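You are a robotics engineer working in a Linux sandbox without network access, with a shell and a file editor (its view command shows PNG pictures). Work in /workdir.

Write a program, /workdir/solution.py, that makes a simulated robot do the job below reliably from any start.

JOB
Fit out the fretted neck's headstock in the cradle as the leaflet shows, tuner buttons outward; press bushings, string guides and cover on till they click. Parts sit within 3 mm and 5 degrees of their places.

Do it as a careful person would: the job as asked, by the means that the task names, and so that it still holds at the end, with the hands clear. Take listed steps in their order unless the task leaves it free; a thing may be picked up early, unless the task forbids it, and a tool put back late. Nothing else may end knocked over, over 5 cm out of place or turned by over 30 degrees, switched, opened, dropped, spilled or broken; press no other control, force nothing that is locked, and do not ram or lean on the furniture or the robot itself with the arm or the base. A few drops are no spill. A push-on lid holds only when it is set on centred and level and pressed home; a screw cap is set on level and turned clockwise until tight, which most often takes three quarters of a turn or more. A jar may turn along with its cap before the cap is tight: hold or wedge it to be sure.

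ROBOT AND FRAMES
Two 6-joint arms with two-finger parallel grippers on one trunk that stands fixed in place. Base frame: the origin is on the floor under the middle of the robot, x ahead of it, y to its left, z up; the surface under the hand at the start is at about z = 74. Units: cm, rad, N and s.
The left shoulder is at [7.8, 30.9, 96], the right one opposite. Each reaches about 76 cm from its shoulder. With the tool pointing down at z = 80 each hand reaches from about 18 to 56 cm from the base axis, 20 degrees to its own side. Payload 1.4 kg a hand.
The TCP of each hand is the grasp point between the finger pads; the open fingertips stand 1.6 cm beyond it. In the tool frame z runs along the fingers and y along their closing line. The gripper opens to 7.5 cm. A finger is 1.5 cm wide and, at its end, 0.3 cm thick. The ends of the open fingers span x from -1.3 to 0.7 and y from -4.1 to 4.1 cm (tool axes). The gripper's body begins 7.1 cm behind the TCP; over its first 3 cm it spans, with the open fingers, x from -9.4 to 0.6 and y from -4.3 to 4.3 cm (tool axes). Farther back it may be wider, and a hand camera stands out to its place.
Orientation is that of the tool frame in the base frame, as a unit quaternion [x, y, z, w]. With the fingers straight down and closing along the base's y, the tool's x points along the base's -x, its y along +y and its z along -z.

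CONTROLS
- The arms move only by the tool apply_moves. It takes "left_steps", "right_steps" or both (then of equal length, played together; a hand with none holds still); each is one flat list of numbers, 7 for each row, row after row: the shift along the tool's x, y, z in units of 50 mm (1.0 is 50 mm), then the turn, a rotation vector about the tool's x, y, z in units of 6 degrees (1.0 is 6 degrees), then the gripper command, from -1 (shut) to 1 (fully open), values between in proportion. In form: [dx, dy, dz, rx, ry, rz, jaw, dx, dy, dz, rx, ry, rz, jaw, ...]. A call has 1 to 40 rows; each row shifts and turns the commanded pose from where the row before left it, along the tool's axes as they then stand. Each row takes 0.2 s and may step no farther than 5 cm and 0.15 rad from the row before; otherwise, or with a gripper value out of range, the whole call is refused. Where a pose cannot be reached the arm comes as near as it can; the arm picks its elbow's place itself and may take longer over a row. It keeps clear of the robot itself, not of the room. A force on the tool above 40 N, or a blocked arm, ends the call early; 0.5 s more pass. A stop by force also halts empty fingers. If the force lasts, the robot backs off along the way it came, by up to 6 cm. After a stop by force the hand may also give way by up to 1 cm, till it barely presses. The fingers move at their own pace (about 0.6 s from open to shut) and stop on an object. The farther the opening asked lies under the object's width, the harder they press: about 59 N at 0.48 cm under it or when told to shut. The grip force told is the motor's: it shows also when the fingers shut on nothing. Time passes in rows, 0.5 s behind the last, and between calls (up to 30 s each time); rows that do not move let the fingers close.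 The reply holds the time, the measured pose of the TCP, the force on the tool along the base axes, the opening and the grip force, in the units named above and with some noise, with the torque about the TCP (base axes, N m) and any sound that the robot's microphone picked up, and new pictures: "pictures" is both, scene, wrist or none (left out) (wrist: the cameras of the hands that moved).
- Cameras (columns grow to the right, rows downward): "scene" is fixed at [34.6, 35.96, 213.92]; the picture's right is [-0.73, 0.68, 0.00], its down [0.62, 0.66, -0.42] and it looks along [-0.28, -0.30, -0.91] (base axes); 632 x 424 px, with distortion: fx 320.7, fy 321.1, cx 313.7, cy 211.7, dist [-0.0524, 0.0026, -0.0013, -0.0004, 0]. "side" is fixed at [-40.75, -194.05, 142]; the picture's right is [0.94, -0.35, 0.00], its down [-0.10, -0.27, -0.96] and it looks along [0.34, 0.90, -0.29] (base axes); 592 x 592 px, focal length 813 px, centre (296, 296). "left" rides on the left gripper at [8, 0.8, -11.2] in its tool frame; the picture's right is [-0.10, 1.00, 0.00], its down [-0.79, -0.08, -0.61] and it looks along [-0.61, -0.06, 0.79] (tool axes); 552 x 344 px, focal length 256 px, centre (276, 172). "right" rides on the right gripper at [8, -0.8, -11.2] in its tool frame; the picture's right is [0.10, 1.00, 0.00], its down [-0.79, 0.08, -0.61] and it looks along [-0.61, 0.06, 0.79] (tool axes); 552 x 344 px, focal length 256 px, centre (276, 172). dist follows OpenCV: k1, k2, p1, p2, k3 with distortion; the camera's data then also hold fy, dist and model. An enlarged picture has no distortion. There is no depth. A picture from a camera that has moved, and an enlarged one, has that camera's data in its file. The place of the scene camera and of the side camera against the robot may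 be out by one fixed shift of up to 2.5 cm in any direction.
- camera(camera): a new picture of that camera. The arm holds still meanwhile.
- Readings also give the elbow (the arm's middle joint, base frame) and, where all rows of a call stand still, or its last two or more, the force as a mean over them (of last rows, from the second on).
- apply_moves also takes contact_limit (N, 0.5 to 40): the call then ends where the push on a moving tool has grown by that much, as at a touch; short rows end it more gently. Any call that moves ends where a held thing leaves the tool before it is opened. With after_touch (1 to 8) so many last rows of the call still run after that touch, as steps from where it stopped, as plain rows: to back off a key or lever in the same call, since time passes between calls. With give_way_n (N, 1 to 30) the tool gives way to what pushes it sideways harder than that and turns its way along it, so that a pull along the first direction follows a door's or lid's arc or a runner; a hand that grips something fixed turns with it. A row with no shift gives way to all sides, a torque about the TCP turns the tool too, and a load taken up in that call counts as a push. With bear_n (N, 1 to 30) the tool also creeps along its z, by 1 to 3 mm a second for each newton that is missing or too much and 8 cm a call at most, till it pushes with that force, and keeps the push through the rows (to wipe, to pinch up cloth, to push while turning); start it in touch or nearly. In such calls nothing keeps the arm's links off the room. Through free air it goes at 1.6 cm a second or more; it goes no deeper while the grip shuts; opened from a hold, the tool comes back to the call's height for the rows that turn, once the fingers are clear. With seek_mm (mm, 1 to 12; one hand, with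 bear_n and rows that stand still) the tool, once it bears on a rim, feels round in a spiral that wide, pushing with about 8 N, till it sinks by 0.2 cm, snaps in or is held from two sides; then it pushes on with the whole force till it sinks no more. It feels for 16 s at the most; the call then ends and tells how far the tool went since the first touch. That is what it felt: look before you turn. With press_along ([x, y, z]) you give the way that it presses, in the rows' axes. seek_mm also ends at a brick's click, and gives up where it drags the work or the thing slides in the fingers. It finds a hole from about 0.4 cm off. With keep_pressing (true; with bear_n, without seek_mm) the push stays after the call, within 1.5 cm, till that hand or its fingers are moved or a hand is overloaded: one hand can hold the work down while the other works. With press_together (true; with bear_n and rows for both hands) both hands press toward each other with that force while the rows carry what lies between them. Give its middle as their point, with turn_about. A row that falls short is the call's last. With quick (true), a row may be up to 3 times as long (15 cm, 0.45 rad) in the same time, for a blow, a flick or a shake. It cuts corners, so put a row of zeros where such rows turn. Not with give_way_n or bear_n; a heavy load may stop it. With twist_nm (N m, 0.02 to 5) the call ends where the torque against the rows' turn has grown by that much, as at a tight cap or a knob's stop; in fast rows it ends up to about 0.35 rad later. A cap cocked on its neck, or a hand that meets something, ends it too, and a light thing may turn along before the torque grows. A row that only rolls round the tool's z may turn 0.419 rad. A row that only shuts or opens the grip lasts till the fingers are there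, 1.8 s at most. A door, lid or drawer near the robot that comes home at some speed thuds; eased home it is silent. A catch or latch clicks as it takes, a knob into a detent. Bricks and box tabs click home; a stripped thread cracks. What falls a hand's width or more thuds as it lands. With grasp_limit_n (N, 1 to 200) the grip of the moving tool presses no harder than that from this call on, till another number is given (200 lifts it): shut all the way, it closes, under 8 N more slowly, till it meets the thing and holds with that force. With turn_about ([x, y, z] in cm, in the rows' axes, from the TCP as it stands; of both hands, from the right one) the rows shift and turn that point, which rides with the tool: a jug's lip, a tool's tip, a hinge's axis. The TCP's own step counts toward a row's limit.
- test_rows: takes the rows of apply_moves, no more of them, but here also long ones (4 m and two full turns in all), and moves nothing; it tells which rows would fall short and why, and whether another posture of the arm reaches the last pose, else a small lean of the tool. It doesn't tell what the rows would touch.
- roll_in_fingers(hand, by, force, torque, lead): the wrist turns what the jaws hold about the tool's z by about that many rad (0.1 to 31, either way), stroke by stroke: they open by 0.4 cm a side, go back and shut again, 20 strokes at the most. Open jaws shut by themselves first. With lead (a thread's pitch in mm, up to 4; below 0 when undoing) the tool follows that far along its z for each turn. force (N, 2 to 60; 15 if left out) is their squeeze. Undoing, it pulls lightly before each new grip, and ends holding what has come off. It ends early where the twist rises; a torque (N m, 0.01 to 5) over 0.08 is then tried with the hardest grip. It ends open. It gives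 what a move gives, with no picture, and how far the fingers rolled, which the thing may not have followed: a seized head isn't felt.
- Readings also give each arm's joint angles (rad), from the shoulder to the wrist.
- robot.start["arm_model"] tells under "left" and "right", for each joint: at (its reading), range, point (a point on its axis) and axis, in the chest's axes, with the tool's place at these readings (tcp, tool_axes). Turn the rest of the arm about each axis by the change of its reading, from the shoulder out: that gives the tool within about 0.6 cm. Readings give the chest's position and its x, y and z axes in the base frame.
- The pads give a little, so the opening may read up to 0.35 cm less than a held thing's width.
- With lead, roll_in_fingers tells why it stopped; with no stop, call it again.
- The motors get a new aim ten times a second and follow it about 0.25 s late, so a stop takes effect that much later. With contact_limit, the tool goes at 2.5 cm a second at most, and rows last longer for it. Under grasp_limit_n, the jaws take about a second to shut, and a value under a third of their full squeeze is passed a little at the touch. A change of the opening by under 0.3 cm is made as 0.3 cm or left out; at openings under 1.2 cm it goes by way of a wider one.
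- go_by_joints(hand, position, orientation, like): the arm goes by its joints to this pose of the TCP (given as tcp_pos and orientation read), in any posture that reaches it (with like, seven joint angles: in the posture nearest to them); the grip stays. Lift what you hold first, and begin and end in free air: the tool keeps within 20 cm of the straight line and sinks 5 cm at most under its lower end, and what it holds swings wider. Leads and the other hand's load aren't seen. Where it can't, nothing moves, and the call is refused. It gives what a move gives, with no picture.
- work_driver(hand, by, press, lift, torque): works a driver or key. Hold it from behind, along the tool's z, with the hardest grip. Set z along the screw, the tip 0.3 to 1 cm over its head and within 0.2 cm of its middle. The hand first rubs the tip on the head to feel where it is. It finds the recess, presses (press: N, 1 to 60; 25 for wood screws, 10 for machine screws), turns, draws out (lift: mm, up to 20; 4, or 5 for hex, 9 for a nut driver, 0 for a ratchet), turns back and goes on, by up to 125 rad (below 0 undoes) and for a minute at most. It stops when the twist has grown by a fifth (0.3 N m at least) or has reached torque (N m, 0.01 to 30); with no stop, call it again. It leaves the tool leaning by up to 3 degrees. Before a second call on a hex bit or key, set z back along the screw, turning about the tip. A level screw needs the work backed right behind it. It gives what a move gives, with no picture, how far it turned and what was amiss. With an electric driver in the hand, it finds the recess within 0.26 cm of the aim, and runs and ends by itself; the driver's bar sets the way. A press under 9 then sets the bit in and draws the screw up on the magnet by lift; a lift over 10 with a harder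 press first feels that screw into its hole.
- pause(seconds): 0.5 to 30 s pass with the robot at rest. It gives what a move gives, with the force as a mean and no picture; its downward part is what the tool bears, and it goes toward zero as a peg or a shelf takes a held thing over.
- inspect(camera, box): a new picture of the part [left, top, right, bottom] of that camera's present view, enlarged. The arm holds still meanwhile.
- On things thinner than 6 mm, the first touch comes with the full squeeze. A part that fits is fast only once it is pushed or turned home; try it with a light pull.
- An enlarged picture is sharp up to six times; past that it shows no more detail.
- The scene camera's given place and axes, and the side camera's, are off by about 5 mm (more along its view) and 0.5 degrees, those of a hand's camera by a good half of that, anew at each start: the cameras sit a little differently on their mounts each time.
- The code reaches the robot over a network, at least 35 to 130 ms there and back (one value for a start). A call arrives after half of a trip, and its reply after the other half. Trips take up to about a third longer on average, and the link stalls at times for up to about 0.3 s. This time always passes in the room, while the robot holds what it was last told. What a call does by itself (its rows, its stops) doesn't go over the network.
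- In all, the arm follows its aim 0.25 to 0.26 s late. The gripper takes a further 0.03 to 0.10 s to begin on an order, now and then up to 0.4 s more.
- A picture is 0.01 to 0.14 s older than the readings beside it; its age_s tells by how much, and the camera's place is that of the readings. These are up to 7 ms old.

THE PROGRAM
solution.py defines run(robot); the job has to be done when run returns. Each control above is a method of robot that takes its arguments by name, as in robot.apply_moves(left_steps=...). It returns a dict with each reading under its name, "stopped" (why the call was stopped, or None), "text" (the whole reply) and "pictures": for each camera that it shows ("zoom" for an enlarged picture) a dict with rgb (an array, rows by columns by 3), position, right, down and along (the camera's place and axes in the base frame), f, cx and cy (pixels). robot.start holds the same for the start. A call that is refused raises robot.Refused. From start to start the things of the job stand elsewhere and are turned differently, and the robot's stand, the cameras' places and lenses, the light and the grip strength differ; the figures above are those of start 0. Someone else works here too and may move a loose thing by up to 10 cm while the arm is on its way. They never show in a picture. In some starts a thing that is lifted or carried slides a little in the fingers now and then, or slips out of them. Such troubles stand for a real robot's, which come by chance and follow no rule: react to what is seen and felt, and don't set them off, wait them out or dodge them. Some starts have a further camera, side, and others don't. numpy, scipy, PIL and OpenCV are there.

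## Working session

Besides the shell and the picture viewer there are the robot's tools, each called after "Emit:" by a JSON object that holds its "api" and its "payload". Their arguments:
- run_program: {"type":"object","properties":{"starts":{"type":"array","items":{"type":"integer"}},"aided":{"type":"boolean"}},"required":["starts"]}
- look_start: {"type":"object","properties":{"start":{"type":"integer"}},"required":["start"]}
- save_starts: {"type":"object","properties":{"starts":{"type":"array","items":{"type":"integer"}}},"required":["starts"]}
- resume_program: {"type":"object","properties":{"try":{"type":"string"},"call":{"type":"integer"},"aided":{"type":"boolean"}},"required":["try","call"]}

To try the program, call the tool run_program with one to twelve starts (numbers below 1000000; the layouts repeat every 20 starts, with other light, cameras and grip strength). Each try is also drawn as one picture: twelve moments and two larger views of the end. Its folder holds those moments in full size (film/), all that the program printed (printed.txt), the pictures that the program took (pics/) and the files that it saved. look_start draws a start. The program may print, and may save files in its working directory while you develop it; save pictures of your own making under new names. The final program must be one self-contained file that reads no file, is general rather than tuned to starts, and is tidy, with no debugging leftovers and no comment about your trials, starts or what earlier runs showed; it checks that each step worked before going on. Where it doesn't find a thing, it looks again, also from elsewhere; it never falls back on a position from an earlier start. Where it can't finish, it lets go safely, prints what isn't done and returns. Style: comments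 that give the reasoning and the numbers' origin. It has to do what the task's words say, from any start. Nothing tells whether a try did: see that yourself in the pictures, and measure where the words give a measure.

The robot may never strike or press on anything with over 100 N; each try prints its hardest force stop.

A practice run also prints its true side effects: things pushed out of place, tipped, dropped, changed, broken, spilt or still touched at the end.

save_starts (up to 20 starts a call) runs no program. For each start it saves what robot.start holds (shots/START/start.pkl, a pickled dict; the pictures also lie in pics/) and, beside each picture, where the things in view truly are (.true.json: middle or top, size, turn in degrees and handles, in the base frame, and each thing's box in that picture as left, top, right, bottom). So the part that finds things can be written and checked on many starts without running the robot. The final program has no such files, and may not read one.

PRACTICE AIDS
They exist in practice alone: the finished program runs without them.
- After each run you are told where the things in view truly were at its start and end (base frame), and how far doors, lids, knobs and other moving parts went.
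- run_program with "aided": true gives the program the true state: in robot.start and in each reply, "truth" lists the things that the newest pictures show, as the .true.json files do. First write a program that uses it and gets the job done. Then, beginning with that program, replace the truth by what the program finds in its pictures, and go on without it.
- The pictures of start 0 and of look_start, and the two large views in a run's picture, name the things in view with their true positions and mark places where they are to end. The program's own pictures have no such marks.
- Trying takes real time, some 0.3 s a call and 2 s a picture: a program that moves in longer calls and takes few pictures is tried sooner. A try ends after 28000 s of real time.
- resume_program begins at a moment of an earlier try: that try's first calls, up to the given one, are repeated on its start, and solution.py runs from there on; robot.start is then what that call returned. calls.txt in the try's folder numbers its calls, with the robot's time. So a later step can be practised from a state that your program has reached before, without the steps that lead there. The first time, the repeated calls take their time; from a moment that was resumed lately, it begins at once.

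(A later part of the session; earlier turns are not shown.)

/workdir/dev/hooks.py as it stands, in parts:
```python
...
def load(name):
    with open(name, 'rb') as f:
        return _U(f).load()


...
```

```bash
cd /workdir && sed -n 655,690p runs/024_start110/log.txt | cut -c1-260; echo ......; cat dev/hooks2.py
```

```text
[c1176 p390 cpu78]     move left [54.75  0.97 81.56] lean35 miss [-0.07  0.09 -0.2 ] in 4
[c1185 p392 cpu78]     creep [ 0.   0.   0.  -8.3 -0.5  0. ] got [-0.9 -0.1  0.2 -8.  -2.9  0. ] tcp [ 0.166 -0.072  0.092] in 7 left [ 0.   0.   0.  -0.2 -1.4  0.4]
[c1192 p394 cpu78]     push 1.0 0 [ 0.   8.4  0.  -0.   0.  -0. ] got [ 0.1  4.9 -2.2 -2.   0.3 -0.6] tcp [ 0.05  -0.009 -0.173] in 5
[c1192 p394 cpu78]     off [ 0.08 -0.05  0.23]
[c1193 p394 cpu78] TEXT heard: snap
[c1193 p394 cpu78]     bear 14 got [-0.5  3.7  2.1  1.  -0.4 -1.8] tcp [-0.069  0.093 -0.229] in 1 F [-6.2, 3.3, 5.2] clicks 6
[c1195 p394 cpu78]     move left [54.82  0.98 84.14] lean35 miss [-0.12  0.12 -0.4 ] in 1
[c1195 p394 cpu78]   pressed left True
[c1197 p396 cpu78]   sound string guide [-1.9 -1.2] 0.59 xy [0.003 0.003] h 0.019 tilt 0.5 turn 0.0 sd [0.029 0.027 0.016 0.935 0.953 0.   ] TRUTH tuner bushing [55.3, 1.7, 78.3] yaw 133.0 tilt 0
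[c1197 p396 cpu78] CHECK string guide done
[c1197 p396 cpu78] CHECKPOINT 1197 time None
[c1197 p396 cpu79] PLAN string guide [29.5  2.9 74.6] right cost 9.4 hold 0 yaw -236 pitch -15 open 2.2 STOPOVER [ 33.6 -13.9  74.1]
[c1198 p396 cpu79]   grip right 2.20 -> 2.25
[c1203 p397 cpu80] SETBACK the string guide is not where it was [29.475  2.932 74.591]
[c1203 p397 cpu80] RECOVER [29.475  2.932 74.591]
[c1206 p397 cpu80] TEXT right hand out of reach, approached as far as the arm can: row 4 (row 4: the arm would meet the other arm; short by 0.5 cm and 0.0 rad)
[c1206 p397 cpu80]     rejoin right centre [ 0.  1. -9.  2. -0.  0.] lag [ -1. -34. -10.  28.   1.   0.]
[c1207 p397 cpu80] SETBACK the right arm fell short
[c1207 p397 cpu80] RECOVER None
[c1210 p397 cpu80] TEXT right hand out of reach, approached as far as the arm can: row 3 (row 3: the arm would meet the other arm; short by 0.7 cm and 0.0 rad)
[c1210 p397 cpu80]     rejoin right centre [0. 0. 0. 0. 0. 0.] lag [ -0. -42. -41.  75.  -1.  -1.]
[c1211 p397 cpu80] SETBACK the right arm fell short
[c1211 p397 cpu80] RECOVER None
[c1214 p397 cpu80] TEXT right hand out of reach, approached as far as the arm can: row 2 (row 2: the arm would meet the other arm; short by 0.5 cm and 0.0 rad)
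[c1214 p397 cpu80]     rejoin right centre [0. 0. 0. 0. 0. 0.] lag [  0. -42. -35.  77.   0.   0.]
[c1215 p397 cpu80] SETBACK the right arm fell short
[c1215 p397 cpu80] RECOVER None
[c1218 p397 cpu80] TEXT right hand out of reach, approached as far as the arm can: row 1 (row 1: the arm would meet the other arm; short by 0.4 cm and 0.0 rad)
[c1218 p397 cpu80]     rejoin right centre [0. 0. 0. 0. 0. 0.] lag [  1. -40. -50.  88.  -0.   0.]
[c1219 p397 cpu80] SETBACK the right arm fell short
[c1219 p397 cpu80] RECOVER None
[c1222 p397 cpu80] TEXT right hand out of reach, approached as far as the arm can: row 1 (row 1: the arm would meet the other arm; short by 0.3 cm and 0.0 rad)
[c1222 p397 cpu80]     rejoin right centre [0. 0. 0. 0. 0. 0.] lag [ -0. -40. -50.  87.   0.  -0.]
[c1223 p397 cpu80] SETBACK the right arm fell short
[c1223 p397 cpu80] RECOVER None
[c1226 p397 cpu80] TEXT right hand out of reach, approached as far as the arm can: row 1 (row 1: the arm would meet the other arm; short by 0.3 cm and 0.0 rad)
......


# ======================================================================= handling hooks
def wrap(cls, name, before=None, after=None):
    inner = getattr(cls, name)

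    def outer(self, *a, **k):
        if before:
            before(self, *a, **k)
        r = inner(self, *a, **k)
        if after:
            after(r, self, *a, **k)
        return r
    setattr(cls, name, outer)


def tool_text(T):
    return '%s lean%.0f' % (T[:3, 3].round(2), np.arccos(-T[2, 2]) / DEG)


def miss_text(seat, part):
    T = inv(seat.pose) @ part.pose
    s, h, t, u = seat.miss(part)
    A = adjoint(inv(part.pose)) @ (part.sensitivity() - seat.base.sensitivity())
    sd = np.sqrt(np.diag(A @ part.belief.P @ A.T))
    return 'xy %s h %.3f tilt %.1f turn %.1f sd %s' % ((seat.pose[:3, :3] @ T[:3, 3])[:2].round(3), h, t / DEG, u / DEG, (sd * [1, 1, 1, 57, 57, 57]).round(3))


def truth_near(point, name=None):
    t = DEV.get('reply', {}).get('truth')
    t = t['things'] if isinstance(t, dict) else (t or [])
    t = [x for x in t if name is None or name in x['name']]
    if not t:
        return ''
    x = min(t, key=lambda x: norm(np.array(x['centre']) - point))
    return 'TRUTH %s %s yaw %s tilt %s' % (x['name'], x['centre'], x.get('yaw'), x.get('tilt'))


wrap(Planner, 'plan', after=lambda w, s, *a: log('PLAN', w.part.kind.name, w.part.place.round(1), w.arm.side, 'cost %.1f hold %d yaw %.0f pitch %.0f open %.1f' % (
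    w.cost, w.part.kind.holds.index(w.hold) if w.hold in w.part.kind.holds else -1, w.yaw / DEG, w.pitch / DEG, w.opening), 'seat' if w.goal[0] else 'STOPOVER', w.goal[1][:3, 3].round(1)))
wrap(Survey, 'confirm', after=lambda r, s, arm, part, closely=False: log('  confirm', part.place.round(2), 'in tool', apply(inv(arm.tool), part.place).round(2), truth_near(part.place)))
wrap(Arm, 'grip', after=lambda r, s, o, **k: log('  grip', s.side, '%.2f -> %.2f' % (o, s.width)))
wrap(Hands, 'check_held', after=lambda r, s, arm, views=(): not views and log('  held', apply(arm.held.T, arm.held.hold.point).round(2), 'tilt %.1f' % (angle(arm.held.pose[:3, 2], UP) / DEG)))
wrap(Hands, 'observe', after=lambda r, s, w, seat: log('  observe' if r else '  observe ONE-EYED', miss_text(seat, w.held), truth_near(w.held.place)))
wrap(Survey, 'sound', after=lambda r, s, seat, part, views: log('  sound', seat.kind.name, seat.T[:2, 3].round(1), '%.2f' % r, miss_text(seat, part), truth_near(part.place)))
wrap(Job, 'review', before=lambda s, kind: log('REVIEW', kind and kind.name), after=lambda r, s, kind: log('  seats', ''.join('D' if x.done else 'w' if x.part else '-' for x in s.seats)))
wrap(Survey, 'follow_up', after=lambda r, s, t: log('  follow_up', t.kind.name, t.pose[:3, 3].round(2)))
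wrap(Halt, '__init__', before=lambda s, *a: log('HALT', *a))
_measure = Scene.measure


def measure_hook(self, view, thing):
    r = _measure(self, view, thing)
    if r is False:
        f = self.fit(view, thing)
        note(view, 'FAILED %s s%.2f n%d z%.1f' % (thing.kind.name, f.support, f.count, f.surprise))
        if view is DEV['view'] and DEV['img'] is not None:
            draw(DEV['img'], view, f.shape, f.T, f.screens, (255, 0, 0), 5)
        if thing.holder:
            log('      failed', thing.kind.name, view.arm.side, 's%.2f n%d z%.1f' % (f.support, f.count, f.surprise))
    return r


Scene.measure = measure_hook
wrap(Hands, 'watch', after=lambda r, s, w, *a, **k: log('  watch from', s.scene.other(w).camera[:3, 3].round(1), 'worker eye', w.camera[:3, 3].round(1), tool_text(w.tool)))
wrap(Hands, 'let_go', before=lambda s, arm, base=None: log('  let go'))
wrap(Hands, 'press', before=lambda s, seat, f: log('PRESS', seat.kind.name), after=lambda r, s, seat, f: log('  pressed', r.side, seat.clicked))
wrap(Hands, 'insert', before=lambda s, arm, seat, goal: log('INSERT', seat.kind.name, seat.T[:3, 3].round(1)))
wrap(Job, 'check', after=lambda r, s, seat: log('CHECK', seat.kind.name, 'done' if seat.done else 'not yet'))
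wrap(Hands, 'follow_slide', before=lambda s, part, views: DEV.update(T=part.T), after=lambda r, s, part, views: part.T is not DEV['T'] and log('  SLIDE', (untwist(part.T @ inv(DEV['T'])) * [1, 1, 1, 57, 57, 57]).round(2), 'support %.2f' % s.scene.support(views, part)))
wrap(Arm, 'rejoin', before=lambda s: log('    rejoin', s.side, 'centre', (s.centre * 1000).round(), 'lag', ((s.aim - s.q) * 1000).round()), after=lambda r, s: s.lost and log('    REFUSED rejoin'))
wrap(Job, 'recover', before=lambda s, place, kind: log('RECOVER', place))
wrap(Setback, '__init__', before=lambda s, *a: log('SETBACK', *a))


def q_before(s, *a, **k):
    DEV['q'], DEV['tool'], DEV['c0'] = s.q.copy(), s.tool.copy(), DEV['calls']


def moved(s):
    return 'got %s tcp %s in %d' % (((s.q - DEV['q']) * 1000).round(1), (s.tool[:3, 3] - DEV['tool'][:3, 3]).round(3), DEV['calls'] - DEV['c0'])


def creep_before(s, wanted, *a):
    q_before(s)
    DEV['want'] = wanted()


wrap(Arm, 'creep', creep_before, lambda r, s, wanted, *a: r and log('    creep', (DEV['want'] * 1000).round(1), moved(s), 'left', (wanted() * 1000).round(1)))
wrap(Arm, 'push', q_before, lambda r, s, change, force, point, wiggle=0: log('    push', force, wiggle, (change * 1000).round(1), moved(s)))
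wrap(Arm, 'bear', q_before, lambda r, s, force, point: log('    bear', force, moved(s), 'F', s.reply[s.side + '_contact_force'], 'clicks', s.clicks))
wrap(Arm, 'move', q_before, lambda r, s, T, *a, **k: log('    move', s.side, tool_text(T), 'miss', (s.tool[:3, 3] - T[:3, 3]).round(2), 'in', DEV['calls'] - DEV['c0']))


_pressing = Planner.pressing


def pressing_hook(self, part, point, *a):
    DEV['top'] = point - part.pose[:3, 3], part
    return _pressing(self, part, point, *a)


Planner.pressing = pressing_hook
wrap(Arm, 'bear', before=lambda s, force, point: log('    off', (apply(s.tool, point) - DEV['top'][1].pose[:3, 3] - DEV['top'][0]).round(2)))


def checkpoint(job, *a):
    flush_overlay()
    if os.path.isdir('snap'):
        os.makedirs('ck', exist_ok=True)
        dump(job, 'ck/%04d.pkl' % DEV['calls'])
        log('CHECKPOINT', DEV['calls'], 'time', DEV.get('reply', {}).get('time_s'))


wrap(Job, 'advance', before=checkpoint)
```

```bash
cd /workdir && cat src/6_evidence.py; grep -n -i "cover" runs/024_start114/log.txt | cut -c1-220 | head -20
```

```text
# ----------------------------------------------------------------------------- finding things

def on_level(view, pixels, height):
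    """Where the rays through these pixels meet a level plane."""
    camera = view.arm.camera
    rays = np.c_[(np.reshape(pixels, (-1, 2)) - view.centre) / view.f, np.ones(np.size(pixels) // 2)] @ camera[:3, :3].T
    points = camera[:3, 3] + rays * (height - camera[2, 3]) / np.minimum(rays[:, 2:], -0.05)
    return points.reshape(np.shape(pixels)[:-1] + (3,))


class Evidence:
    """What a picture shows of loose parts: the edges and colours that nothing known explains."""

    def __init__(self, scene, view, sought=None):
        self.scene, self.view, self.back = scene, view, inv(view.arm.camera)
        self.screens = scene.screens(view, sought)
        self.scale = view.f / norm(on_level(view, view.size / 2, BENCH_Z) - view.arm.camera[:3, 3])
        self.cell = int(np.clip(self.scale / 10, 2, 6))
        self.ground, lines = self.grounds()
        margin = np.ones((1 + 2 * int(1.5 + 0.06 * self.scale),) * 2, np.uint8)
        self.free = cv2.erode(((self.ground > 0) & (lines == 0)).astype(np.uint8), margin).astype(np.float32)
        self.colours = self.finishes()

    def grounds(self):
        """Labels for the open tops (1 beyond the bench, 2 bench, 3 and up the large things), and the edges known on them."""
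        view = self.view
        ground, lines = np.ones(view.tensor.shape[:2], np.uint8), np.zeros(view.tensor.shape[:2], np.uint8)
        view.fill(ground, apply(self.back @ self.scene.cradle.T, oblong(BENCH_X, BENCH_Y, 0)), 2)
        tops = {CRADLE.shape: [oblong((BOARD_END - BOARD_LENGTH, BOARD_END), span(0, BOARD_HALF), BOARD_TOP),
                               oblong((PLATE_BACK, PLATE_FRONT), span(0, PLATE_HALF), PLATE_TOP)],
                BLOCK.shape: [oblong(span(0, BLOCK_HALF_X), span(0, BLOCK_HALF_Y), BLOCK_TOP)],
                NECK.shape: [level(HEAD_OUTLINE, HEAD_TOP)]}
        holes = {CRADLE.shape: [oblong(span(x, POCKET_HALF), span(y, POCKET_HALF), PLATE_TOP) for x, y in POSTS],
                 NECK.shape: [ring(HOLE_RADIUS, HEAD_TOP, x, y) for x, y in POSTS]
                 + [oblong(span(RECESS_X, RECESS_HALF_X), span(0, RECESS_HALF_Y), HEAD_TOP)]}
        label = 3
        for shape, T, _ in self.screens:
            for solid in shape.solids:
                view.fill(ground, apply(T, solid.corners), 0)
            for top in tops.get(shape, []):
                view.fill(ground, apply(T, top), label)
                label += 1
            for hole in holes.get(shape, []):
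                view.fill(ground, apply(T, hole), 0)
            if shape in tops:
                x, y = view.project(apply(T, view.edges(shape, T, step=2)[0])).round().astype(int).T
                lines[y, x] = 1
                for solid in shape.solids:
                    if solid.finish:
                        view.fill(lines, apply(T, solid.corners), 1)
        return ground, lines

    def finishes(self):
        """For each finish, how much a pixel speaks for it rather than for the top beneath (-0.5 to 1)."""
        view = self.view
        red, green, blue = cv2.split(cv2.GaussianBlur(view.rgb, (0, 0), 1))
        total = red + green + blue + 30
        tint = cv2.merge([(red - blue) / total, (green - red) / total, np.log(total)])
        usual, sigma = np.zeros_like(tint), 2 * self.scale / 8
        small, labels = view.shrink(tint, 8), cv2.resize(self.ground, tuple(view.size // 8), interpolation=cv2.INTER_NEAREST)
        for label in np.unique(labels[labels > 0]):
            mean = np.median(small[labels == label], axis=0)
            for _ in range(2):                        # a local mean that leaves out what differs
                weight = (labels == label) * np.exp(-(((small - mean) / [0.05, 0.03, 0.4]) ** 2).sum(2)).astype(np.float32) + 1e-6
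                mean = cv2.GaussianBlur(small * weight[..., None], (0, 0), sigma) / cv2.GaussianBlur(weight, (0, 0), sigma)[..., None]
            usual[self.ground == label] = cv2.resize(mean, tuple(view.size))[self.ground == label]
        yellow, greenish, light = cv2.split(tint - usual)
        # Shadows only darken, and by less than half.
        odd = (yellow / 0.07) ** 2 + (greenish / 0.04) ** 2 + (np.maximum(light, 0) / 0.3) ** 2 + (np.maximum(-light - 0.5, 0) / 0.3) ** 2
        odd = odd / (1 + odd)
        gold = np.clip(np.minimum(yellow - 0.05, tint[..., 0] - 0.17) / 0.1, 0, 1)
        pale = np.clip(light / 0.4 + 0.7, 0, 1)
        maps = np.array([0.7 * odd + 0.8 * gold - 0.5, 1.3 * odd * pale - gold - 0.45, 1.1 * odd - gold - 0.3])
        return maps * (self.ground > 0)

    def spots(self):
        """Places with unexplained edges in more than one direction, the plainest first."""
        view = self.view
        energy = view.tensor[..., 0] + view.tensor[..., 2]
        free = self.free * (self.ground > 1)
        weight = free * energy / (energy + (2 * view.soft) ** 2) ** 2
        xx, xy, yy = cv2.split(cv2.GaussianBlur(view.tensor * weight[..., None], (0, 0), 0.45 * self.scale))
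        corner = (xx + yy) / 2 - np.hypot((xx - yy) / 2, xy)
        corner += 0.08 * cv2.GaussianBlur(np.maximum(self.colours.max(0), 0) * free, (0, 0), 0.45 * self.scale)
        top = cv2.dilate(corner, np.ones((int(2 * self.scale) | 1,) * 2, np.uint8))
        y, x = np.nonzero((corner == top) & (top > 0.03))
        return [self.lift(np.array([x[i], y[i]]), 0.8) for i in np.argsort(-top[y, x])]

    def lift(self, pixel, height):
        """The point on a pixel's ray at this height over whatever lies beneath it."""
        for z in np.arange(5, -0.05, -0.05):
            point = on_level(self.view, pixel, BENCH_Z + z + height)
            if self.scene.floor(point) >= BENCH_Z + z - 0.025:
                break
        return point

    def guesses(self, point, kinds):
        """Ways in which a part may lie so that it covers this point, likeliest first."""
        view, cell, found = self.view, self.cell, []
        edge_maps = view.edge_maps(cell) * view.shrink(self.free, cell)
        colour_maps = np.array([view.shrink(layer, cell) for layer in self.colours])
        floor = self.scene.floor(point)
        for kind in kinds:
            cells = int(0.8 * kind.shape.radius * self.scale / cell) + 2
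            for rank, rest in enumerate(kind.rests):
                turns = kind.turns if abs(rest[2, 2]) > 0.99 else 1
                count = int(np.ceil((8 + 8 * kind.shape.radius) / turns)) if turns else 1
                for yaw in np.arange(count) * 2 * np.pi / count / max(turns, 1):
                    T = self.back @ at(point[0], point[1], floor, yaw) @ rest
                    points, normals = view.edges(kind.shape, T, step=1.5 * cell)
                    if len(points) >= 12:
                        pixels, layers = view.surface(kind.shape, T, 2 * cell)
                        score = view.votes(edge_maps, normals, view.project(apply(T, points)), cells, cell) - 0.2 * len(points)
                        score += 0.5 * view.votes(colour_maps, layers, pixels, cells, cell) - (rank > 0)
                        found.append((score.max(), kind, rank, yaw, view.project(apply(T, kind.balance)) + peak(score, cell)))
        return sorted(found, key=lambda entry: -entry[0])

    def worth(self, fit):
        """How much a fitted part explains, in cm of outline."""
        view = self.view
        pixels, layers = view.surface(fit.shape, fit.T, 2)
        x, y = np.clip(pixels.round().astype(int), 0, view.size - 1).T
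        colour = 2.5 * self.colours[layers, y, x].sum() * (2 / self.scale) ** 2
        x, y = fit.pixels.round().astype(int).T
        return colour + ((fit.match - 0.4) * (0.3 + 0.7 * self.free[y, x])).sum() * 4 / self.scale

    def trial(self, kind, T, level=True):
        """(worth, kind, pose, fit, level) for a part that lies about at T: flat on its top, or propped up on something."""
        height, tilt = (0.15, 3 * DEG) if level else (0.3, 10 * DEG)
        fit = Fit(self.view, kind.shape, self.back @ T, doubt(T, kind.balance, 0.1, height, tilt, 8 * DEG), self.screens)
        worth = self.worth(fit) - 0.03 * fit.surprise ** 2 if fit.count else -np.inf
        return worth, kind, T, fit, level

    def identify(self, point, kinds=PARTS):
        """The trial of the part that best explains the picture at this point; or None."""
        found, tried, guesses = [], [], self.guesses(point, kinds)
        for score, kind, rank, yaw, pixel in guesses:
            if tried.count(kind) < 4 and score > 0.4 * guesses[0][0]:
                tried.append(kind)
                rest = kind.rests[rank]
                height = apply(rest, kind.balance)[2]
                # On the very edge of a top, the ray may just miss the top that bears the part.
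                places = [self.lift(pixel + self.scale * np.array(shift), height) for shift in ((0, 0), (0.3, 0), (-0.3, 0), (0, 0.3), (0, -0.3))]
                for floor in {round(self.scene.floor(place), 2) for place in places}:
                    place = on_level(self.view, pixel, floor + height)
                    worth, *trial = self.trial(kind, at(*place[:2], floor, yaw) @ rest)
                    found.append((worth - 0.3 * (rank > 0) - 0.3 * (abs(floor - self.scene.floor(place)) > 0.1), *trial))
        if not found:
            return None
        best = max(found, key=lambda entry: entry[0])
        _, kind, T, _, _ = best
        if kind is NUT:                               # its grooves match one step off, too
            best = max([best] + [self.trial(kind, T @ at(0, y, 0)) for y in span(0, GROOVE_STEP)], key=lambda entry: entry[0])
        propped = self.trial(kind, best[2], level=False)
        return propped if propped[0] > 1.1 * best[0] + 0.5 else best
196:[c358 p136 cpu31] RECOVER [34.086 26.212 74.784]
721:[c1291 p439 cpu90] SETBACK no cover is to be seen
722:[c1291 p439 cpu90] RECOVER None
724:[c1296 p440 cpu90] REVIEW cover
725:[c1302 p442 cpu90]   sound cover [-5.3  0. ] 0.35 xy [-0.38   0.035] h -0.343 tilt 1.7 turn 0.3 sd [0.079 0.06  0.093 1.951 1.903 1.964] TRUTH tuner bushing [50.5, 7.9, 78.3] yaw -32.0 tilt 0
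735:[c1351 p463 cpu96] SETBACK no cover is to be seen
736:[c1351 p463 cpu96] RECOVER None
738:[c1356 p464 cpu96] REVIEW cover
739:[c1362 p466 cpu96]       failed cover right s0.29 n50 z3.8
740:[c1362 p466 cpu96]   sound cover [-5.3  0. ] 0.35 xy [0. 0.] h 0.000 tilt 0.0 turn 0.0 sd [0.1   0.1   0.12  1.99  1.99  2.985] TRUTH tuner bushing [50.5, 7.9, 78.3] yaw -32.0 tilt 0
743:[c1404 p480 cpu98] SETBACK no cover is to be seen
744:[c1404 p480 cpu98] RECOVER None
746:[c1409 p481 cpu98] REVIEW cover
747:[c1415 p483 cpu99]   sound cover [-5.3  0. ] 0.36 xy [-0.38   0.024] h -0.342 tilt 1.6 turn 0.4 sd [0.072 0.059 0.091 1.947 1.885 1.91 ] TRUTH tuner bushing [50.5, 7.9, 78.3] yaw -32.0 tilt 0
754:[c1461 p499 cpu102] SETBACK no cover is to be seen
755:[c1461 p499 cpu102] RECOVER None
757:[c1466 p500 cpu102] REVIEW cover
758:[c1472 p502 cpu102]   sound cover [-5.3  0. ] 0.34 xy [0. 0.] h -0.000 tilt 0.0 turn 0.0 sd [0.1   0.1   0.12  1.99  1.99  2.985] TRUTH tuner bushing [50.5, 7.9, 78.3] yaw -32.0 tilt 0
767:[c1520 p522 cpu107] SETBACK no cover is to be seen
768:[c1520 p522 cpu107] RECOVER None
```

```bash
cd /workdir && cat dev/hooks.py | head -150; cat dev/data.py; python3 - <<'E'
import json,glob
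for f in sorted(glob.glob('/workdir/shots/14/**/*.true.json',recursive=True))[:4]:
    t=json.load(open(f)); t=t['things'] if isinstance(t,dict) else t
    print(f,[ (x['name'],x.get('centre'),x.get('yaw'),x.get('tilt')) for x in t if 'cover' in x['name'] or 'cradle' in x['name'] or 'block' in x['name'] or 'neck' in x['name']])
E
sed -n 1,45p runs/024_start114/log.txt | cut -c1-200
```

```text
# ======================================================================= development hooks
import os, pickle, time, io, sys
SHARED = {k: v for k, v in list(globals().items()) if isinstance(v, (Shape, Kind))}
SHARED.update({k + '.shape': v.shape for k, v in list(SHARED.items()) if isinstance(v, Kind)})
DEV = dict(calls=0, pics=0, truth={}, t0=time.process_time(), view=None, img=None, robot=None)


class _P(pickle.Pickler):
    def persistent_id(self, o):
        if isinstance(o, (Shape, Kind)):
            for k, v in SHARED.items():
                if v is o:
                    return k
        if type(o).__name__ in ('Recorder', 'FakeRobot'):
            return 'robot'
        if isinstance(o, type) and o.__module__ == __name__:
            return 'class:' + o.__name__
        if isinstance(o, View):
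            return 'none'


class _U(pickle.Unpickler):
    def persistent_load(self, k):
        if k == 'none':
            return None
        if k.startswith('class:'):
            return globals()[k[6:]]
        return DEV['robot'] if k == 'robot' else SHARED[k]


def dump(o, name):
    with open(name, 'wb') as f:
        _P(f).dump(o)


def load(name):
    with open(name, 'rb') as f:
        return _U(f).load()


def log(*a):
    print('[c%d p%d cpu%.0f]' % (DEV['calls'], DEV['pics'], time.process_time() - DEV['t0']), *a, flush=True, file=DEV.get('file') or sys.stdout)


class Recorder:
    def __init__(self, robot):
        self._r, self.start, self.Refused = robot, robot.start, robot.Refused
        DEV['robot'] = self
        os.makedirs('snap', exist_ok=True)
        os.makedirs('ov', exist_ok=True)
        self._f = open('replies.pkl', 'wb')
        DEV['file'] = open('log.txt', 'w')
        np.set_printoptions(precision=3, suppress=True, linewidth=170)

    def __getattr__(self, name):
        def call(**kw):
            r = getattr(self._r, name)(**kw)
            DEV['calls'] += 1
            DEV['reply'] = r
            pickle.dump((DEV['calls'], name, kw, {k: v for k, v in r.items() if k != 'pictures'}), self._f)
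            self._f.flush()
            if r.get('stopped'):
                log('STOPPED', r['stopped'])
            if name != 'test_rows':
                odd = [l for l in r['text'].split('\n') if not l.startswith(('left_', 'right_', 'chest', 'time_s')) and 'joints allow' not in l and 'of its own' not in l and l.strip()]
                if odd:
                    log('TEXT', ' / '.join(odd)[:300])
            return r
        return call


def draw(img, view, shape, T, screens=(), colour=(255, 0, 255), step=3.0):
    P, N = view.edges(shape, T, screens, step)
    k = img.shape[1] / view.size[0]
    for u in (view.project(apply(T, P)) + 0.5) * k - 0.5:
        cv2.circle(img, tuple(int(round(c * 16)) for c in u), 8, colour, -1, cv2.LINE_AA, 4)


def canvas(view, k=2):
    return cv2.resize(np.clip(view.rgb, 0, 255).astype(np.uint8), None, fx=k, fy=k, interpolation=cv2.INTER_CUBIC)


def flush_overlay():
    if DEV['img'] is not None and os.path.isdir('ov'):
        cv2.imwrite('ov/%03d.jpg' % DEV['pics'], DEV['img'][..., ::-1], [1, 88])
    DEV['img'] = None


_picture, _accept = Scene.picture, Scene.accept


def picture_hook(self, arm, *a, **k):
    flush_overlay()
    view = _picture(self, arm, *a, **k)
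    DEV['pics'] += 1
    r = DEV.get('reply', {})
    if 'pictures' in r and os.path.isdir('snap'):
        pic = list(r['pictures'].values())[0]
        dump(dict(scene=self, arm=arm, picture=pic, truth=r.get('truth'), call=DEV['calls']), 'snap/%03d.pkl' % DEV['pics'])
    DEV['view'], DEV['img'], DEV['line'] = view, canvas(view), 0
    return view


def note(view, text):
    if view is DEV['view'] and DEV['img'] is not None:
        DEV['line'] += 1
        cv2.putText(DEV['img'], text, (4, 18 * DEV['line']), 0, 0.55, (255, 255, 0), 1, cv2.LINE_AA)


def accept_hook(self, view, thing, fit):
    if view is DEV['view'] and DEV['img'] is not None:
        draw(DEV['img'], view, fit.shape, fit.T, fit.screens, step=5)
        name = thing.kind.name if hasattr(thing, 'kind') else 'fingers'
        note(view, '%s s%.2f n%d z%.1f' % (name, fit.support, fit.count, fit.surprise))
    return _accept(self, view, thing, fit)


Scene.picture, Scene.accept = picture_hook, accept_hook


_take_in, _identify = Survey.take_in, Evidence.identify


def identify_hook(self, point, *a):
    r = _identify(self, point, *a)
    DEV['found'] = r
    return r


def take_in_hook(self, view, point):
    part = _take_in(self, view, point)
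    r = DEV['found']
    text = 'nothing' if not r else '%s w%.1f s%.2f tilt%.0f lev%d shown%.2f' % (r[1].name, r[0], r[3].support, np.arccos((view.arm.camera @ r[3].T)[2, 2]) / DEG, r[4], self.scene.shown(view, r[1].shape, r[2], part))
    log('take_in', point.round(1), 'TAKEN' if part else 'refused', text)
    note(view, text)
    if r and not part and DEV['img'] is not None:
        draw(DEV['img'], view, r[3].shape, r[3].T, r[3].screens, (255, 0, 0), 5)
    return part


Survey.take_in, Evidence.identify = take_in_hook, identify_hook


def report(S):
    for t in S.things:
        log(t.kind.name, t.pose[:3, 3], 'yaw %.1f tilt %.1f' % (bearing(t.pose[:, 0]) / DEG, np.arccos(min(t.pose[2, 2], 1)) / DEG), 'sd', np.sqrt(np.diag(S.belief.P)[t.slot]) * [1, 1, 1, 57, 57, 57])
    for a in S.arms:
        log(a.side, 'zero', a.errors[a.ZERO] / DEG, 'mount', a.errors[a.MOUNT] * [1, 1, 1, 57, 57, 57])
import sys; sys.path.insert(0,'/workdir'); sys.path.insert(0,'/workdir/dev')
from sol import *
import glob, json
KN={'machine head':TUNER,'tuner bushing':BUSHING,'string guide':GUIDE,'truss rod cover':COVER,'slotted bone nut':NUT,'fretted neck':NECK,'neck cradle':CRADLE,'bushing block':BLOCK}
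def replies(folder):
    f=open(folder+'/replies.pkl','rb'); out=[]
    while True:
        try: out.append(pickle.load(f))
        except EOFError: return out
def truth_list(t): return t['things'] if isinstance(t,dict) else (t or [])
def merged(folder,s):
    T={}
    for r in replies(folder):
        for t in truth_list(r[3].get('truth')): T[(t['name'],tuple(np.round(np.array(t['centre'][:2]))))]=t
    for j in glob.glob('/workdir/shots/%d/pics/*.true.json'%(s%20)):
        for t in json.load(open(j))['things']: T.setdefault((t['name'],tuple(np.round(np.array(t['centre'][:2])))),t)
    out=[]
    for t in T.values():
        if t['name'] in KN and not any(o['name']==t['name'] and norm(np.subtract(o['centre'],t['centre']))<0.5 for o in out): out.append(t)
    return out
def tpose(t):
    k=KN[t['name']]; x,y,z=t['centre']; yaw=t['yaw']*DEG; base=74.0 if t['foot_top_z'][0]<74.7 else 75.35
    if k is TUNER: return at(x,y,base,yaw)@at(0,-1.2,0)
    if k is NECK: return at(x,y,74,yaw+np.pi)@at(24.26,0,0)
    if k is CRADLE: return at(x,y,74,yaw+np.pi)@at(24.8,0,0)
    if k is BLOCK: return at(x,y,74,yaw+np.pi)
    if t['tilt']>10: return None
    return at(x,y,base,yaw)
def union(items):
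    so=[];cr=[]
    for sh,T in items:
        so+=[Solid(apply(T,s.corners),s.finish) for s in sh.solids]
        if len(sh.creases): cr.append(apply(T,sh.corners[sh.creases]))
    return Shape(so,cr)
if __name__=='__main__':
    for folder in sys.argv[1:]:
        s=int(folder.split('start')[1]); tr=merged(folder,s)
        last=load(sorted(glob.glob(folder+'/snap/*.pkl'))[-1])['scene']
        if not any(t['name']=='neck cradle' for t in tr):
            x,y=last.cradle.T[:2,3]; tr.append(dict(name='neck cradle',centre=[42.8+5*round((x-42.8)/5),-23+5*round((y-1.8)/5),76.2],yaw=-90,tilt=0,foot_top_z=[74,78]))
        if not any(t['name']=='bushing block' for t in tr):
            B=tpose([t for t in tr if t['name']=='neck cradle'][0])@inv(last.cradle.T)@last.block.T
            tr.append(dict(name='bushing block',centre=[*B[:2,3].round(2),75.1],yaw=bearing(B[:,0])/DEG-180,tilt=0,foot_top_z=[74,78]))
        cr=[t for t in tr if t['name']=='neck cradle']; bl=[t for t in tr if t['name']=='bushing block']
        print(s,len(tr),{k.name:sum(KN[t['name']] is k for t in tr) for k in PARTS},[t['centre'] for t in cr+bl],[(t['name'][:7],t['tilt']) for t in tr if t['tilt']>5])
        W=union([(KN[t['name']].shape,tpose(t)) for t in tr if tpose(t) is not None]); out=[]
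        for f in sorted(glob.glob(folder+'/snap/*.pkl'))[4:]:
            d=load(f); v=View(d['picture']); arm=v.arm=d['arm']; S=d['scene']
            C=arm.camera
            if S.cradle and cr: C=tpose(cr[0])@inv(S.cradle.T)@C
            scr=[(sh,inv(arm.camera)@T,0.15) for sh,T in arm.fingers()]+[(GRIPPER,inv(arm.camera)@arm.tool,0)]
            A=adjoint(C); k=3 if int(f[-7:-4])<8 else 1
            fit=Fit(v,W,inv(C),(A*(k*np.array([.4,.4,.4,.012,.012,.012]))**2)@A.T,scr)
            fit=Fit(v,W,fit.T,(A*(np.array([.05,.05,.3,.001,.001,.005]))**2)@A.T,scr) if fit.count else fit
            out.append(dict(file=f,C=inv(fit.T),support=fit.support,count=fit.count))
        print('   ',' '.join('%.2f'%o['support'] for o in out))
        pickle.dump(dict(truth=tr,pics=out),open(folder+'/label.pkl','wb'))
/workdir/shots/14/pics/000_left.true.json [('fretted neck', [38.7, -21.7, 75.3], -89.0, 0)]
/workdir/shots/14/pics/000_right.true.json [('fretted neck', [38.7, -21.7, 75.3], -89.0, 0)]
/workdir/shots/14/pics/000_scene.true.json [('fretted neck', [38.7, -21.7, 75.3], -89.0, 0)]
/workdir/shots/14/pics/000_side.true.json [('fretted neck', [38.7, -21.7, 75.3], -89.0, 0)]
[c3 p0 cpu0]   grip left 7.50 -> 7.50
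[c5 p1 cpu0]   grip left 1.20 -> 1.20
[c9 p2 cpu0]   grip right 7.50 -> 7.50
[c11 p3 cpu0]   grip right 1.20 -> 1.21
[c15 p4 cpu0] TEXT taken
[c18 p5 cpu1] TEXT taken
[c59 p19 cpu4] take_in [58.5 42.7 74.8] TAKEN bushing w8.0 s0.71 tilt1 lev1 shown1.00
[c60 p20 cpu5] take_in [61.4 25.5 74.8] TAKEN nut w9.1 s0.66 tilt89 lev1 shown0.88
[c64 p22 cpu5] take_in [42.4 33.6 74.8] TAKEN bushing w8.8 s0.77 tilt2 lev1 shown1.00
[c65 p23 cpu6] take_in [42.5 26.8 74.8] TAKEN machine head w29.2 s0.80 tilt0 lev1 shown1.00
[c66 p24 cpu7] take_in [41.8 41.6 74.8] TAKEN bushing w8.7 s0.75 tilt3 lev1 shown1.00
[c67 p25 cpu7] take_in [37.6 40.2 74.8] TAKEN machine head w24.1 s0.81 tilt0 lev1 shown0.58
[c68 p26 cpu8] take_in [38.2 34.6 74.8] refused machine head w8.1 s0.90 tilt1 lev1 shown0.30
[c69 p27 cpu9] take_in [46.5 39.7 74.8] TAKEN string guide w3.3 s0.58 tilt91 lev1 shown1.00
[c70 p28 cpu10] take_in [47.8 25.3 74.8] TAKEN bushing w9.7 s0.76 tilt1 lev1 shown1.00
[c74 p30 cpu10] take_in [30.7 38.3 74.8] TAKEN machine head w23.7 s0.77 tilt0 lev1 shown1.00
[c75 p31 cpu11] take_in [33.3 42.6 74.8] TAKEN bushing w7.6 s0.72 tilt0 lev1 shown1.00
[c76 p32 cpu12] take_in [34.3 26.6 74.8] TAKEN machine head w27.0 s0.77 tilt0 lev1 shown1.00
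[c77 p33 cpu12] take_in [36.5 33.6 74.8] TAKEN machine head w21.2 s0.76 tilt0 lev1 shown1.00
[c78 p34 cpu13] take_in [29.8 31.8 74.8] TAKEN string guide w2.6 s0.44 tilt90 lev1 shown1.00
[c82 p36 cpu14] take_in [33.7 16.8 74.8] TAKEN bushing w8.7 s0.77 tilt1 lev1 shown1.00
[c83 p37 cpu14] take_in [38.9 16.5 74.8] TAKEN machine head w22.0 s0.78 tilt1 lev1 shown1.00
[c84 p38 cpu15] take_in [39.3 21.3 74.8] TAKEN nut w15.8 s0.88 tilt1 lev1 shown1.00
[c114 p48 cpu16] cradle [52.673 12.094 73.988] yaw 90.0 tilt 0.0 sd [0.223 0.122 0.022 0.045 0.044 0.246]
[c114 p48 cpu16] block [54.063 31.277 73.999] yaw 90.1 tilt 0.0 sd [0.228 0.134 0.025 0.047 0.048 0.255]
[c114 p48 cpu16] neck [37.989  2.892 73.997] yaw 91.6 tilt 0.0 sd [0.174 0.134 0.023 0.047 0.047 0.252]
[c114 p48 cpu16] bushing [58.476 42.293 74.   ] yaw -0.0 tilt 0.1 sd [0.167 0.248 0.04  1.25  1.266 0.   ]
[c114 p48 cpu16] nut [60.624 25.178 74.304] yaw -96.5 tilt 89.5 sd [0.041 0.196 0.207 1.118 1.382 1.216]
[c114 p48 cpu16] bushing [42.403 33.81  74.011] yaw -0.0 tilt 1.2 sd [0.141 0.189 0.037 1.14  1.139 0.   ]
[c114 p48 cpu16] machine head [43.414 26.843 73.999] yaw 88.7 tilt 0.3 sd [0.191 0.128 0.027 0.437 0.435 0.406]
[c114 p48 cpu16] bushing [41.861 41.382 73.998] yaw -0.0 tilt 0.8 sd [0.16  0.188 0.04  1.187 1.176 0.   ]
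[c114 p48 cpu16] machine head [36.893 39.754 73.984] yaw -16.7 tilt 0.2 sd [0.175 0.15  0.036 0.448 0.46  0.426]
[c114 p48 cpu16] string guide [46.2   41.102 74.592] yaw 93.2 tilt 90.1 sd [0.048 0.154 0.21  1.676 1.241 0.   ]
[c114 p48 cpu16] bushing [47.686 24.882 74.005] yaw -0.0 tilt 0.4 sd [0.128 0.207 0.033 1.175 1.157 0.   ]
[c114 p48 cpu16] machine head [31.557 38.782 74.007] yaw 118.1 tilt 0.4 sd [0.176 0.126 0.038 0.47  0.443 0.409]
[c114 p48 cpu16] bushing [32.987 42.656 74.001] yaw 0.0 tilt 0.0 sd [0.165 0.162 0.04  1.28  1.273 0.   ]
[c114 p48 cpu16] machine head [34.133 25.751 73.987] yaw 4.5 tilt 0.3 sd [0.124 0.164 0.035 0.482 0.511 0.445]
[c114 p48 cpu16] machine head [36.242 33.631 74.004] yaw -62.6 tilt 0.1 sd [0.183 0.122 0.038 0.665 0.651 0.61 ]
[c114 p48 cpu16] string guide [30.396 30.421 74.602] yaw -68.5 tilt 90.2 sd [0.047 0.125 0.162 1.605 1.238 0.   ]
[c114 p48 cpu16] bushing [33.493 16.742 74.002] yaw 0.0 tilt 0.4 sd [0.122 0.162 0.035 1.163 1.149 0.   ]
[c114 p48 cpu16] machine head [38.868 15.893 74.002] yaw 11.6 tilt 0.4 sd [0.124 0.175 0.03  0.467 0.476 0.428]
[c114 p48 cpu16] nut [40.646 22.089 74.016] yaw 114.2 tilt 0.6 sd [0.18  0.126 0.031 0.761 0.688 0.588]
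[c114 p48 cpu16] left zero [ 0.344 -0.262  0.448 -0.125  1.508 -1.257] mount [-0.241 -0.256 -0.451  0.223  0.069 -0.032]
[c114 p48 cpu16] right zero [-0.05   0.233 -0.051  0.35  -0.057  3.038] mount [ 0.187 -0.247  0.07   0.387  0.017  0.34 ]
[c114 p48 cpu16] CHECKPOINT 114 time None
```

```bash
cd /workdir && python3 mont.py v/a.png 2 0.6 runs/024_start114/ov/020.jpg runs/024_start114/ov/018.jpg; ls runs/024_start114/pics | head -30; grep -n "take_in" runs/024_start114/log.txt | sed -n 18,80p | cut -c1-150; cat mont.py
```

```text
000_left.json
000_left.png
000_right.json
000_right.png
000_scene.json
000_scene.png
000_side.json
000_side.png
004_zoom.json
004_zoom.png
007_zoom.json
007_zoom.png
012_zoom.json
012_zoom.png
014_zoom.json
014_zoom.png
018_right.json
018_right.png
021_left.json
021_left.png
027_zoom.json
027_zoom.png
031_zoom.json
031_zoom.png
034_zoom.json
034_zoom.png
038_zoom.json
038_zoom.png
041_zoom.json
041_zoom.png
208:[c377 p142 cpu33] take_in [29.8 21.6 74.8] TAKEN machine head w24.6 s0.77 tilt0 lev1 shown1.00
209:[c378 p143 cpu34] take_in [39.   1.7 76.2] refused nothing
716:[c1254 p424 cpu85] take_in [27.  43.9 74.8] refused nothing
717:[c1258 p426 cpu86] take_in [27.  43.5 74.8] refused string guide w-2.1 s0.28 tilt69 lev1 shown1.00
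718:[c1262 p428 cpu87] take_in [49.1 17.3 79.2] refused nothing
719:[c1266 p430 cpu88] take_in [59.1 23.9 74.8] refused string guide w0.5 s0.25 tilt91 lev1 shown0.83
720:[c1282 p436 cpu89] take_in [50.2  3.7 76.8] refused string guide w1.3 s0.25 tilt89 lev1 shown0.92
728:[c1342 p456 cpu93] take_in [ 50.7 -15.4  76.8] refused string guide w1.3 s0.15 tilt91 lev1 shown1.00
729:[c1343 p457 cpu93] take_in [51.   0.5 76.8] refused string guide w1.2 s0.20 tilt91 lev1 shown0.94
730:[c1344 p458 cpu94] take_in [ 50.8 -12.4  76.8] refused string guide w1.0 s0.17 tilt90 lev1 shown1.00
731:[c1345 p459 cpu94] take_in [ 50.8 -16.8  76.8] refused string guide w1.5 s0.17 tilt91 lev1 shown1.00
732:[c1346 p460 cpu95] take_in [50.9 -7.7 76.8] refused string guide w0.5 s0.14 tilt91 lev1 shown1.00
733:[c1347 p461 cpu95] take_in [51.1 -2.6 76.8] refused string guide w0.5 s0.20 tilt92 lev1 shown1.00
734:[c1348 p462 cpu95] take_in [48.3  5.1 77.2] refused nothing
751:[c1441 p492 cpu100] take_in [59.2 24.1 74.8] refused nothing
753:[c1458 p498 cpu102] take_in [51.1  2.2 76.8] refused string guide w0.5 s0.20 tilt91 lev1 shown0.88
761:[c1482 p506 cpu103] take_in [27.1 43.9 74.8] refused string guide w-2.1 s0.28 tilt70 lev1 shown1.00
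762:[c1486 p508 cpu103] take_in [27.  43.5 74.8] refused string guide w-1.7 s0.27 tilt89 lev1 shown1.00
763:[c1493 p511 cpu104] take_in [59.1 23.9 74.8] refused string guide w0.5 s0.26 tilt88 lev1 shown0.83
764:[c1509 p517 cpu106] take_in [50.2  3.8 76.8] refused string guide w1.8 s0.21 tilt90 lev1 shown0.85
765:[c1510 p518 cpu106] take_in [50.7  1.7 76.8] refused string guide w0.6 s0.19 tilt91 lev1 shown0.96
766:[c1517 p521 cpu107] take_in [46.3  4.9 76.8] refused nothing
775:[c1571 p539 cpu110] take_in [ 50.8 -16.6  76.8] refused string guide w1.4 s0.19 tilt89 lev1 shown1.00
776:[c1572 p540 cpu110] take_in [51.   0.5 76.8] refused string guide w0.7 s0.16 tilt90 lev1 shown1.00
777:[c1573 p541 cpu111] take_in [ 50.6 -19.5  76.8] refused string guide w1.0 s0.15 tilt88 lev1 shown1.00
778:[c1574 p542 cpu111] take_in [50.9 -8.  76.8] refused string guide w0.9 s0.13 tilt90 lev1 shown1.00
779:[c1575 p543 cpu112] take_in [51.  -5.8 76.8] refused string guide w0.6 s0.17 tilt91 lev1 shown1.00
780:[c1576 p544 cpu112] take_in [50.2  3.7 76.8] refused string guide w1.6 s0.19 tilt90 lev1 shown0.90
781:[c1577 p545 cpu113] take_in [48.4  5.1 77.2] refused string guide w0.8 s0.20 tilt89 lev1 shown0.94
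804:[c1707 p587 cpu119] take_in [27.  43.9 74.8] refused string guide w-1.3 s0.32 tilt91 lev1 shown1.00
805:[c1711 p589 cpu120] take_in [27.  43.5 74.8] refused nothing
806:[c1718 p592 cpu120] take_in [59.2 23.9 74.8] refused string guide w0.6 s0.26 tilt91 lev1 shown0.85
807:[c1734 p598 cpu122] take_in [50.3  3.8 76.8] refused string guide w1.6 s0.31 tilt90 lev1 shown0.90
808:[c1735 p599 cpu122] take_in [50.7  1.7 76.8] refused string guide w1.0 s0.23 tilt89 lev1 shown1.00
809:[c1742 p602 cpu123] take_in [46.3  4.8 76.8] refused nothing
810:[c1746 p604 cpu124] take_in [51.6  1.  76.8] refused string guide w2.1 s0.24 tilt90 lev1 shown1.00
818:[c1773 p613 cpu125] take_in [46.6 19.2 76.8] refused nothing
819:[c1783 p617 cpu126] take_in [51.5 27.7 76.1] refused nothing
820:[c1799 p623 cpu127] take_in [ 50.8 -16.4  76.8] refused string guide w1.6 s0.17 tilt88 lev1 shown1.00
821:[c1800 p624 cpu128] take_in [51.   0.6 76.8] refused string guide w1.0 s0.20 tilt90 lev1 shown1.00
822:[c1801 p625 cpu128] take_in [51.  -7.3 76.8] refused string guide w0.5 s0.16 tilt91 lev1 shown1.00
823:[c1802 p626 cpu129] take_in [50.2  3.9 76.8] refused string guide w1.7 s0.19 tilt90 lev1 shown0.96
824:[c1803 p627 cpu129] take_in [48.6  5.1 77. ] refused string guide w0.9 s0.23 tilt89 lev1 shown0.88
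848:[c1933 p669 cpu136] take_in [27.1 44.  74.8] refused nothing
849:[c1940 p672 cpu137] take_in [50.3 18.  79.2] refused string guide w0.4 s0.24 tilt91 lev1 shown1.00
850:[c1944 p674 cpu138] take_in [59.2 23.9 74.8] refused cover w0.7 s0.41 tilt90 lev1 shown0.85
851:[c1960 p680 cpu140] take_in [50.2  3.8 76.8] TAKEN string guide w1.8 s0.33 tilt90 lev1 shown0.94
852:[c1961 p681 cpu140] take_in [50.7  1.7 76.8] TAKEN string guide w1.0 s0.32 tilt91 lev1 shown0.85
853:[c1968 p684 cpu141] take_in [46.4  4.9 76.8] refused nothing
854:[c1972 p686 cpu142] take_in [51.5  0.7 76.8] refused string guide w1.7 s0.24 tilt90 lev1 shown1.00
862:[c1999 p695 cpu143] take_in [46.6 19.1 76.8] refused nothing
863:[c2024 p704 cpu145] take_in [ 50.8 -17.7  76.8] refused string guide w1.3 s0.16 tilt90 lev1 shown1.00
864:[c2025 p705 cpu146] take_in [ 50.8 -14.7  76.8] refused string guide w1.1 s0.13 tilt89 lev1 shown1.00
865:[c2026 p706 cpu146] take_in [50.9  1.2 76.8] TAKEN string guide w2.1 s0.38 tilt91 lev1 shown1.00
866:[c2027 p707 cpu147] take_in [51.  -8.7 76.8] refused string guide w0.9 s0.18 tilt92 lev1 shown1.00
867:[c2028 p708 cpu148] take_in [51.  -0.  76.8] refused string guide w1.1 s0.26 tilt90 lev1 shown1.00
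868:[c2029 p709 cpu148] take_in [50.2  3.9 76.8] refused string guide w1.8 s0.27 tilt91 lev1 shown0.96
import sys,cv2,numpy as np
def mont(files,out,cols=3,scale=1.0,labels=None):
    ims=[cv2.imread(f) if isinstance(f,str) else f for f in files]
    ims=[cv2.resize(i,None,fx=scale,fy=scale,interpolation=cv2.INTER_AREA if scale<1 else cv2.INTER_CUBIC) for i in ims]
    h=max(i.shape[0] for i in ims);w=max(i.shape[1] for i in ims)
    rows=(len(ims)+cols-1)//cols
    M=np.zeros((rows*h,cols*w,3),np.uint8)
    for k,i in enumerate(ims):
        r,c=divmod(k,cols);M[r*h:r*h+i.shape[0],c*w:c*w+i.shape[1]]=i
        if labels: cv2.putText(M,str(labels[k]),(c*w+3,r*h+14),0,0.45,(0,255,255),1)
    cv2.imwrite(out,M)
if __name__=='__main__':
    mont(sys.argv[4:],sys.argv[1],int(sys.argv[2]),float(sys.argv[3]),[f.split('/')[-1] for f in sys.argv[4:]])
```

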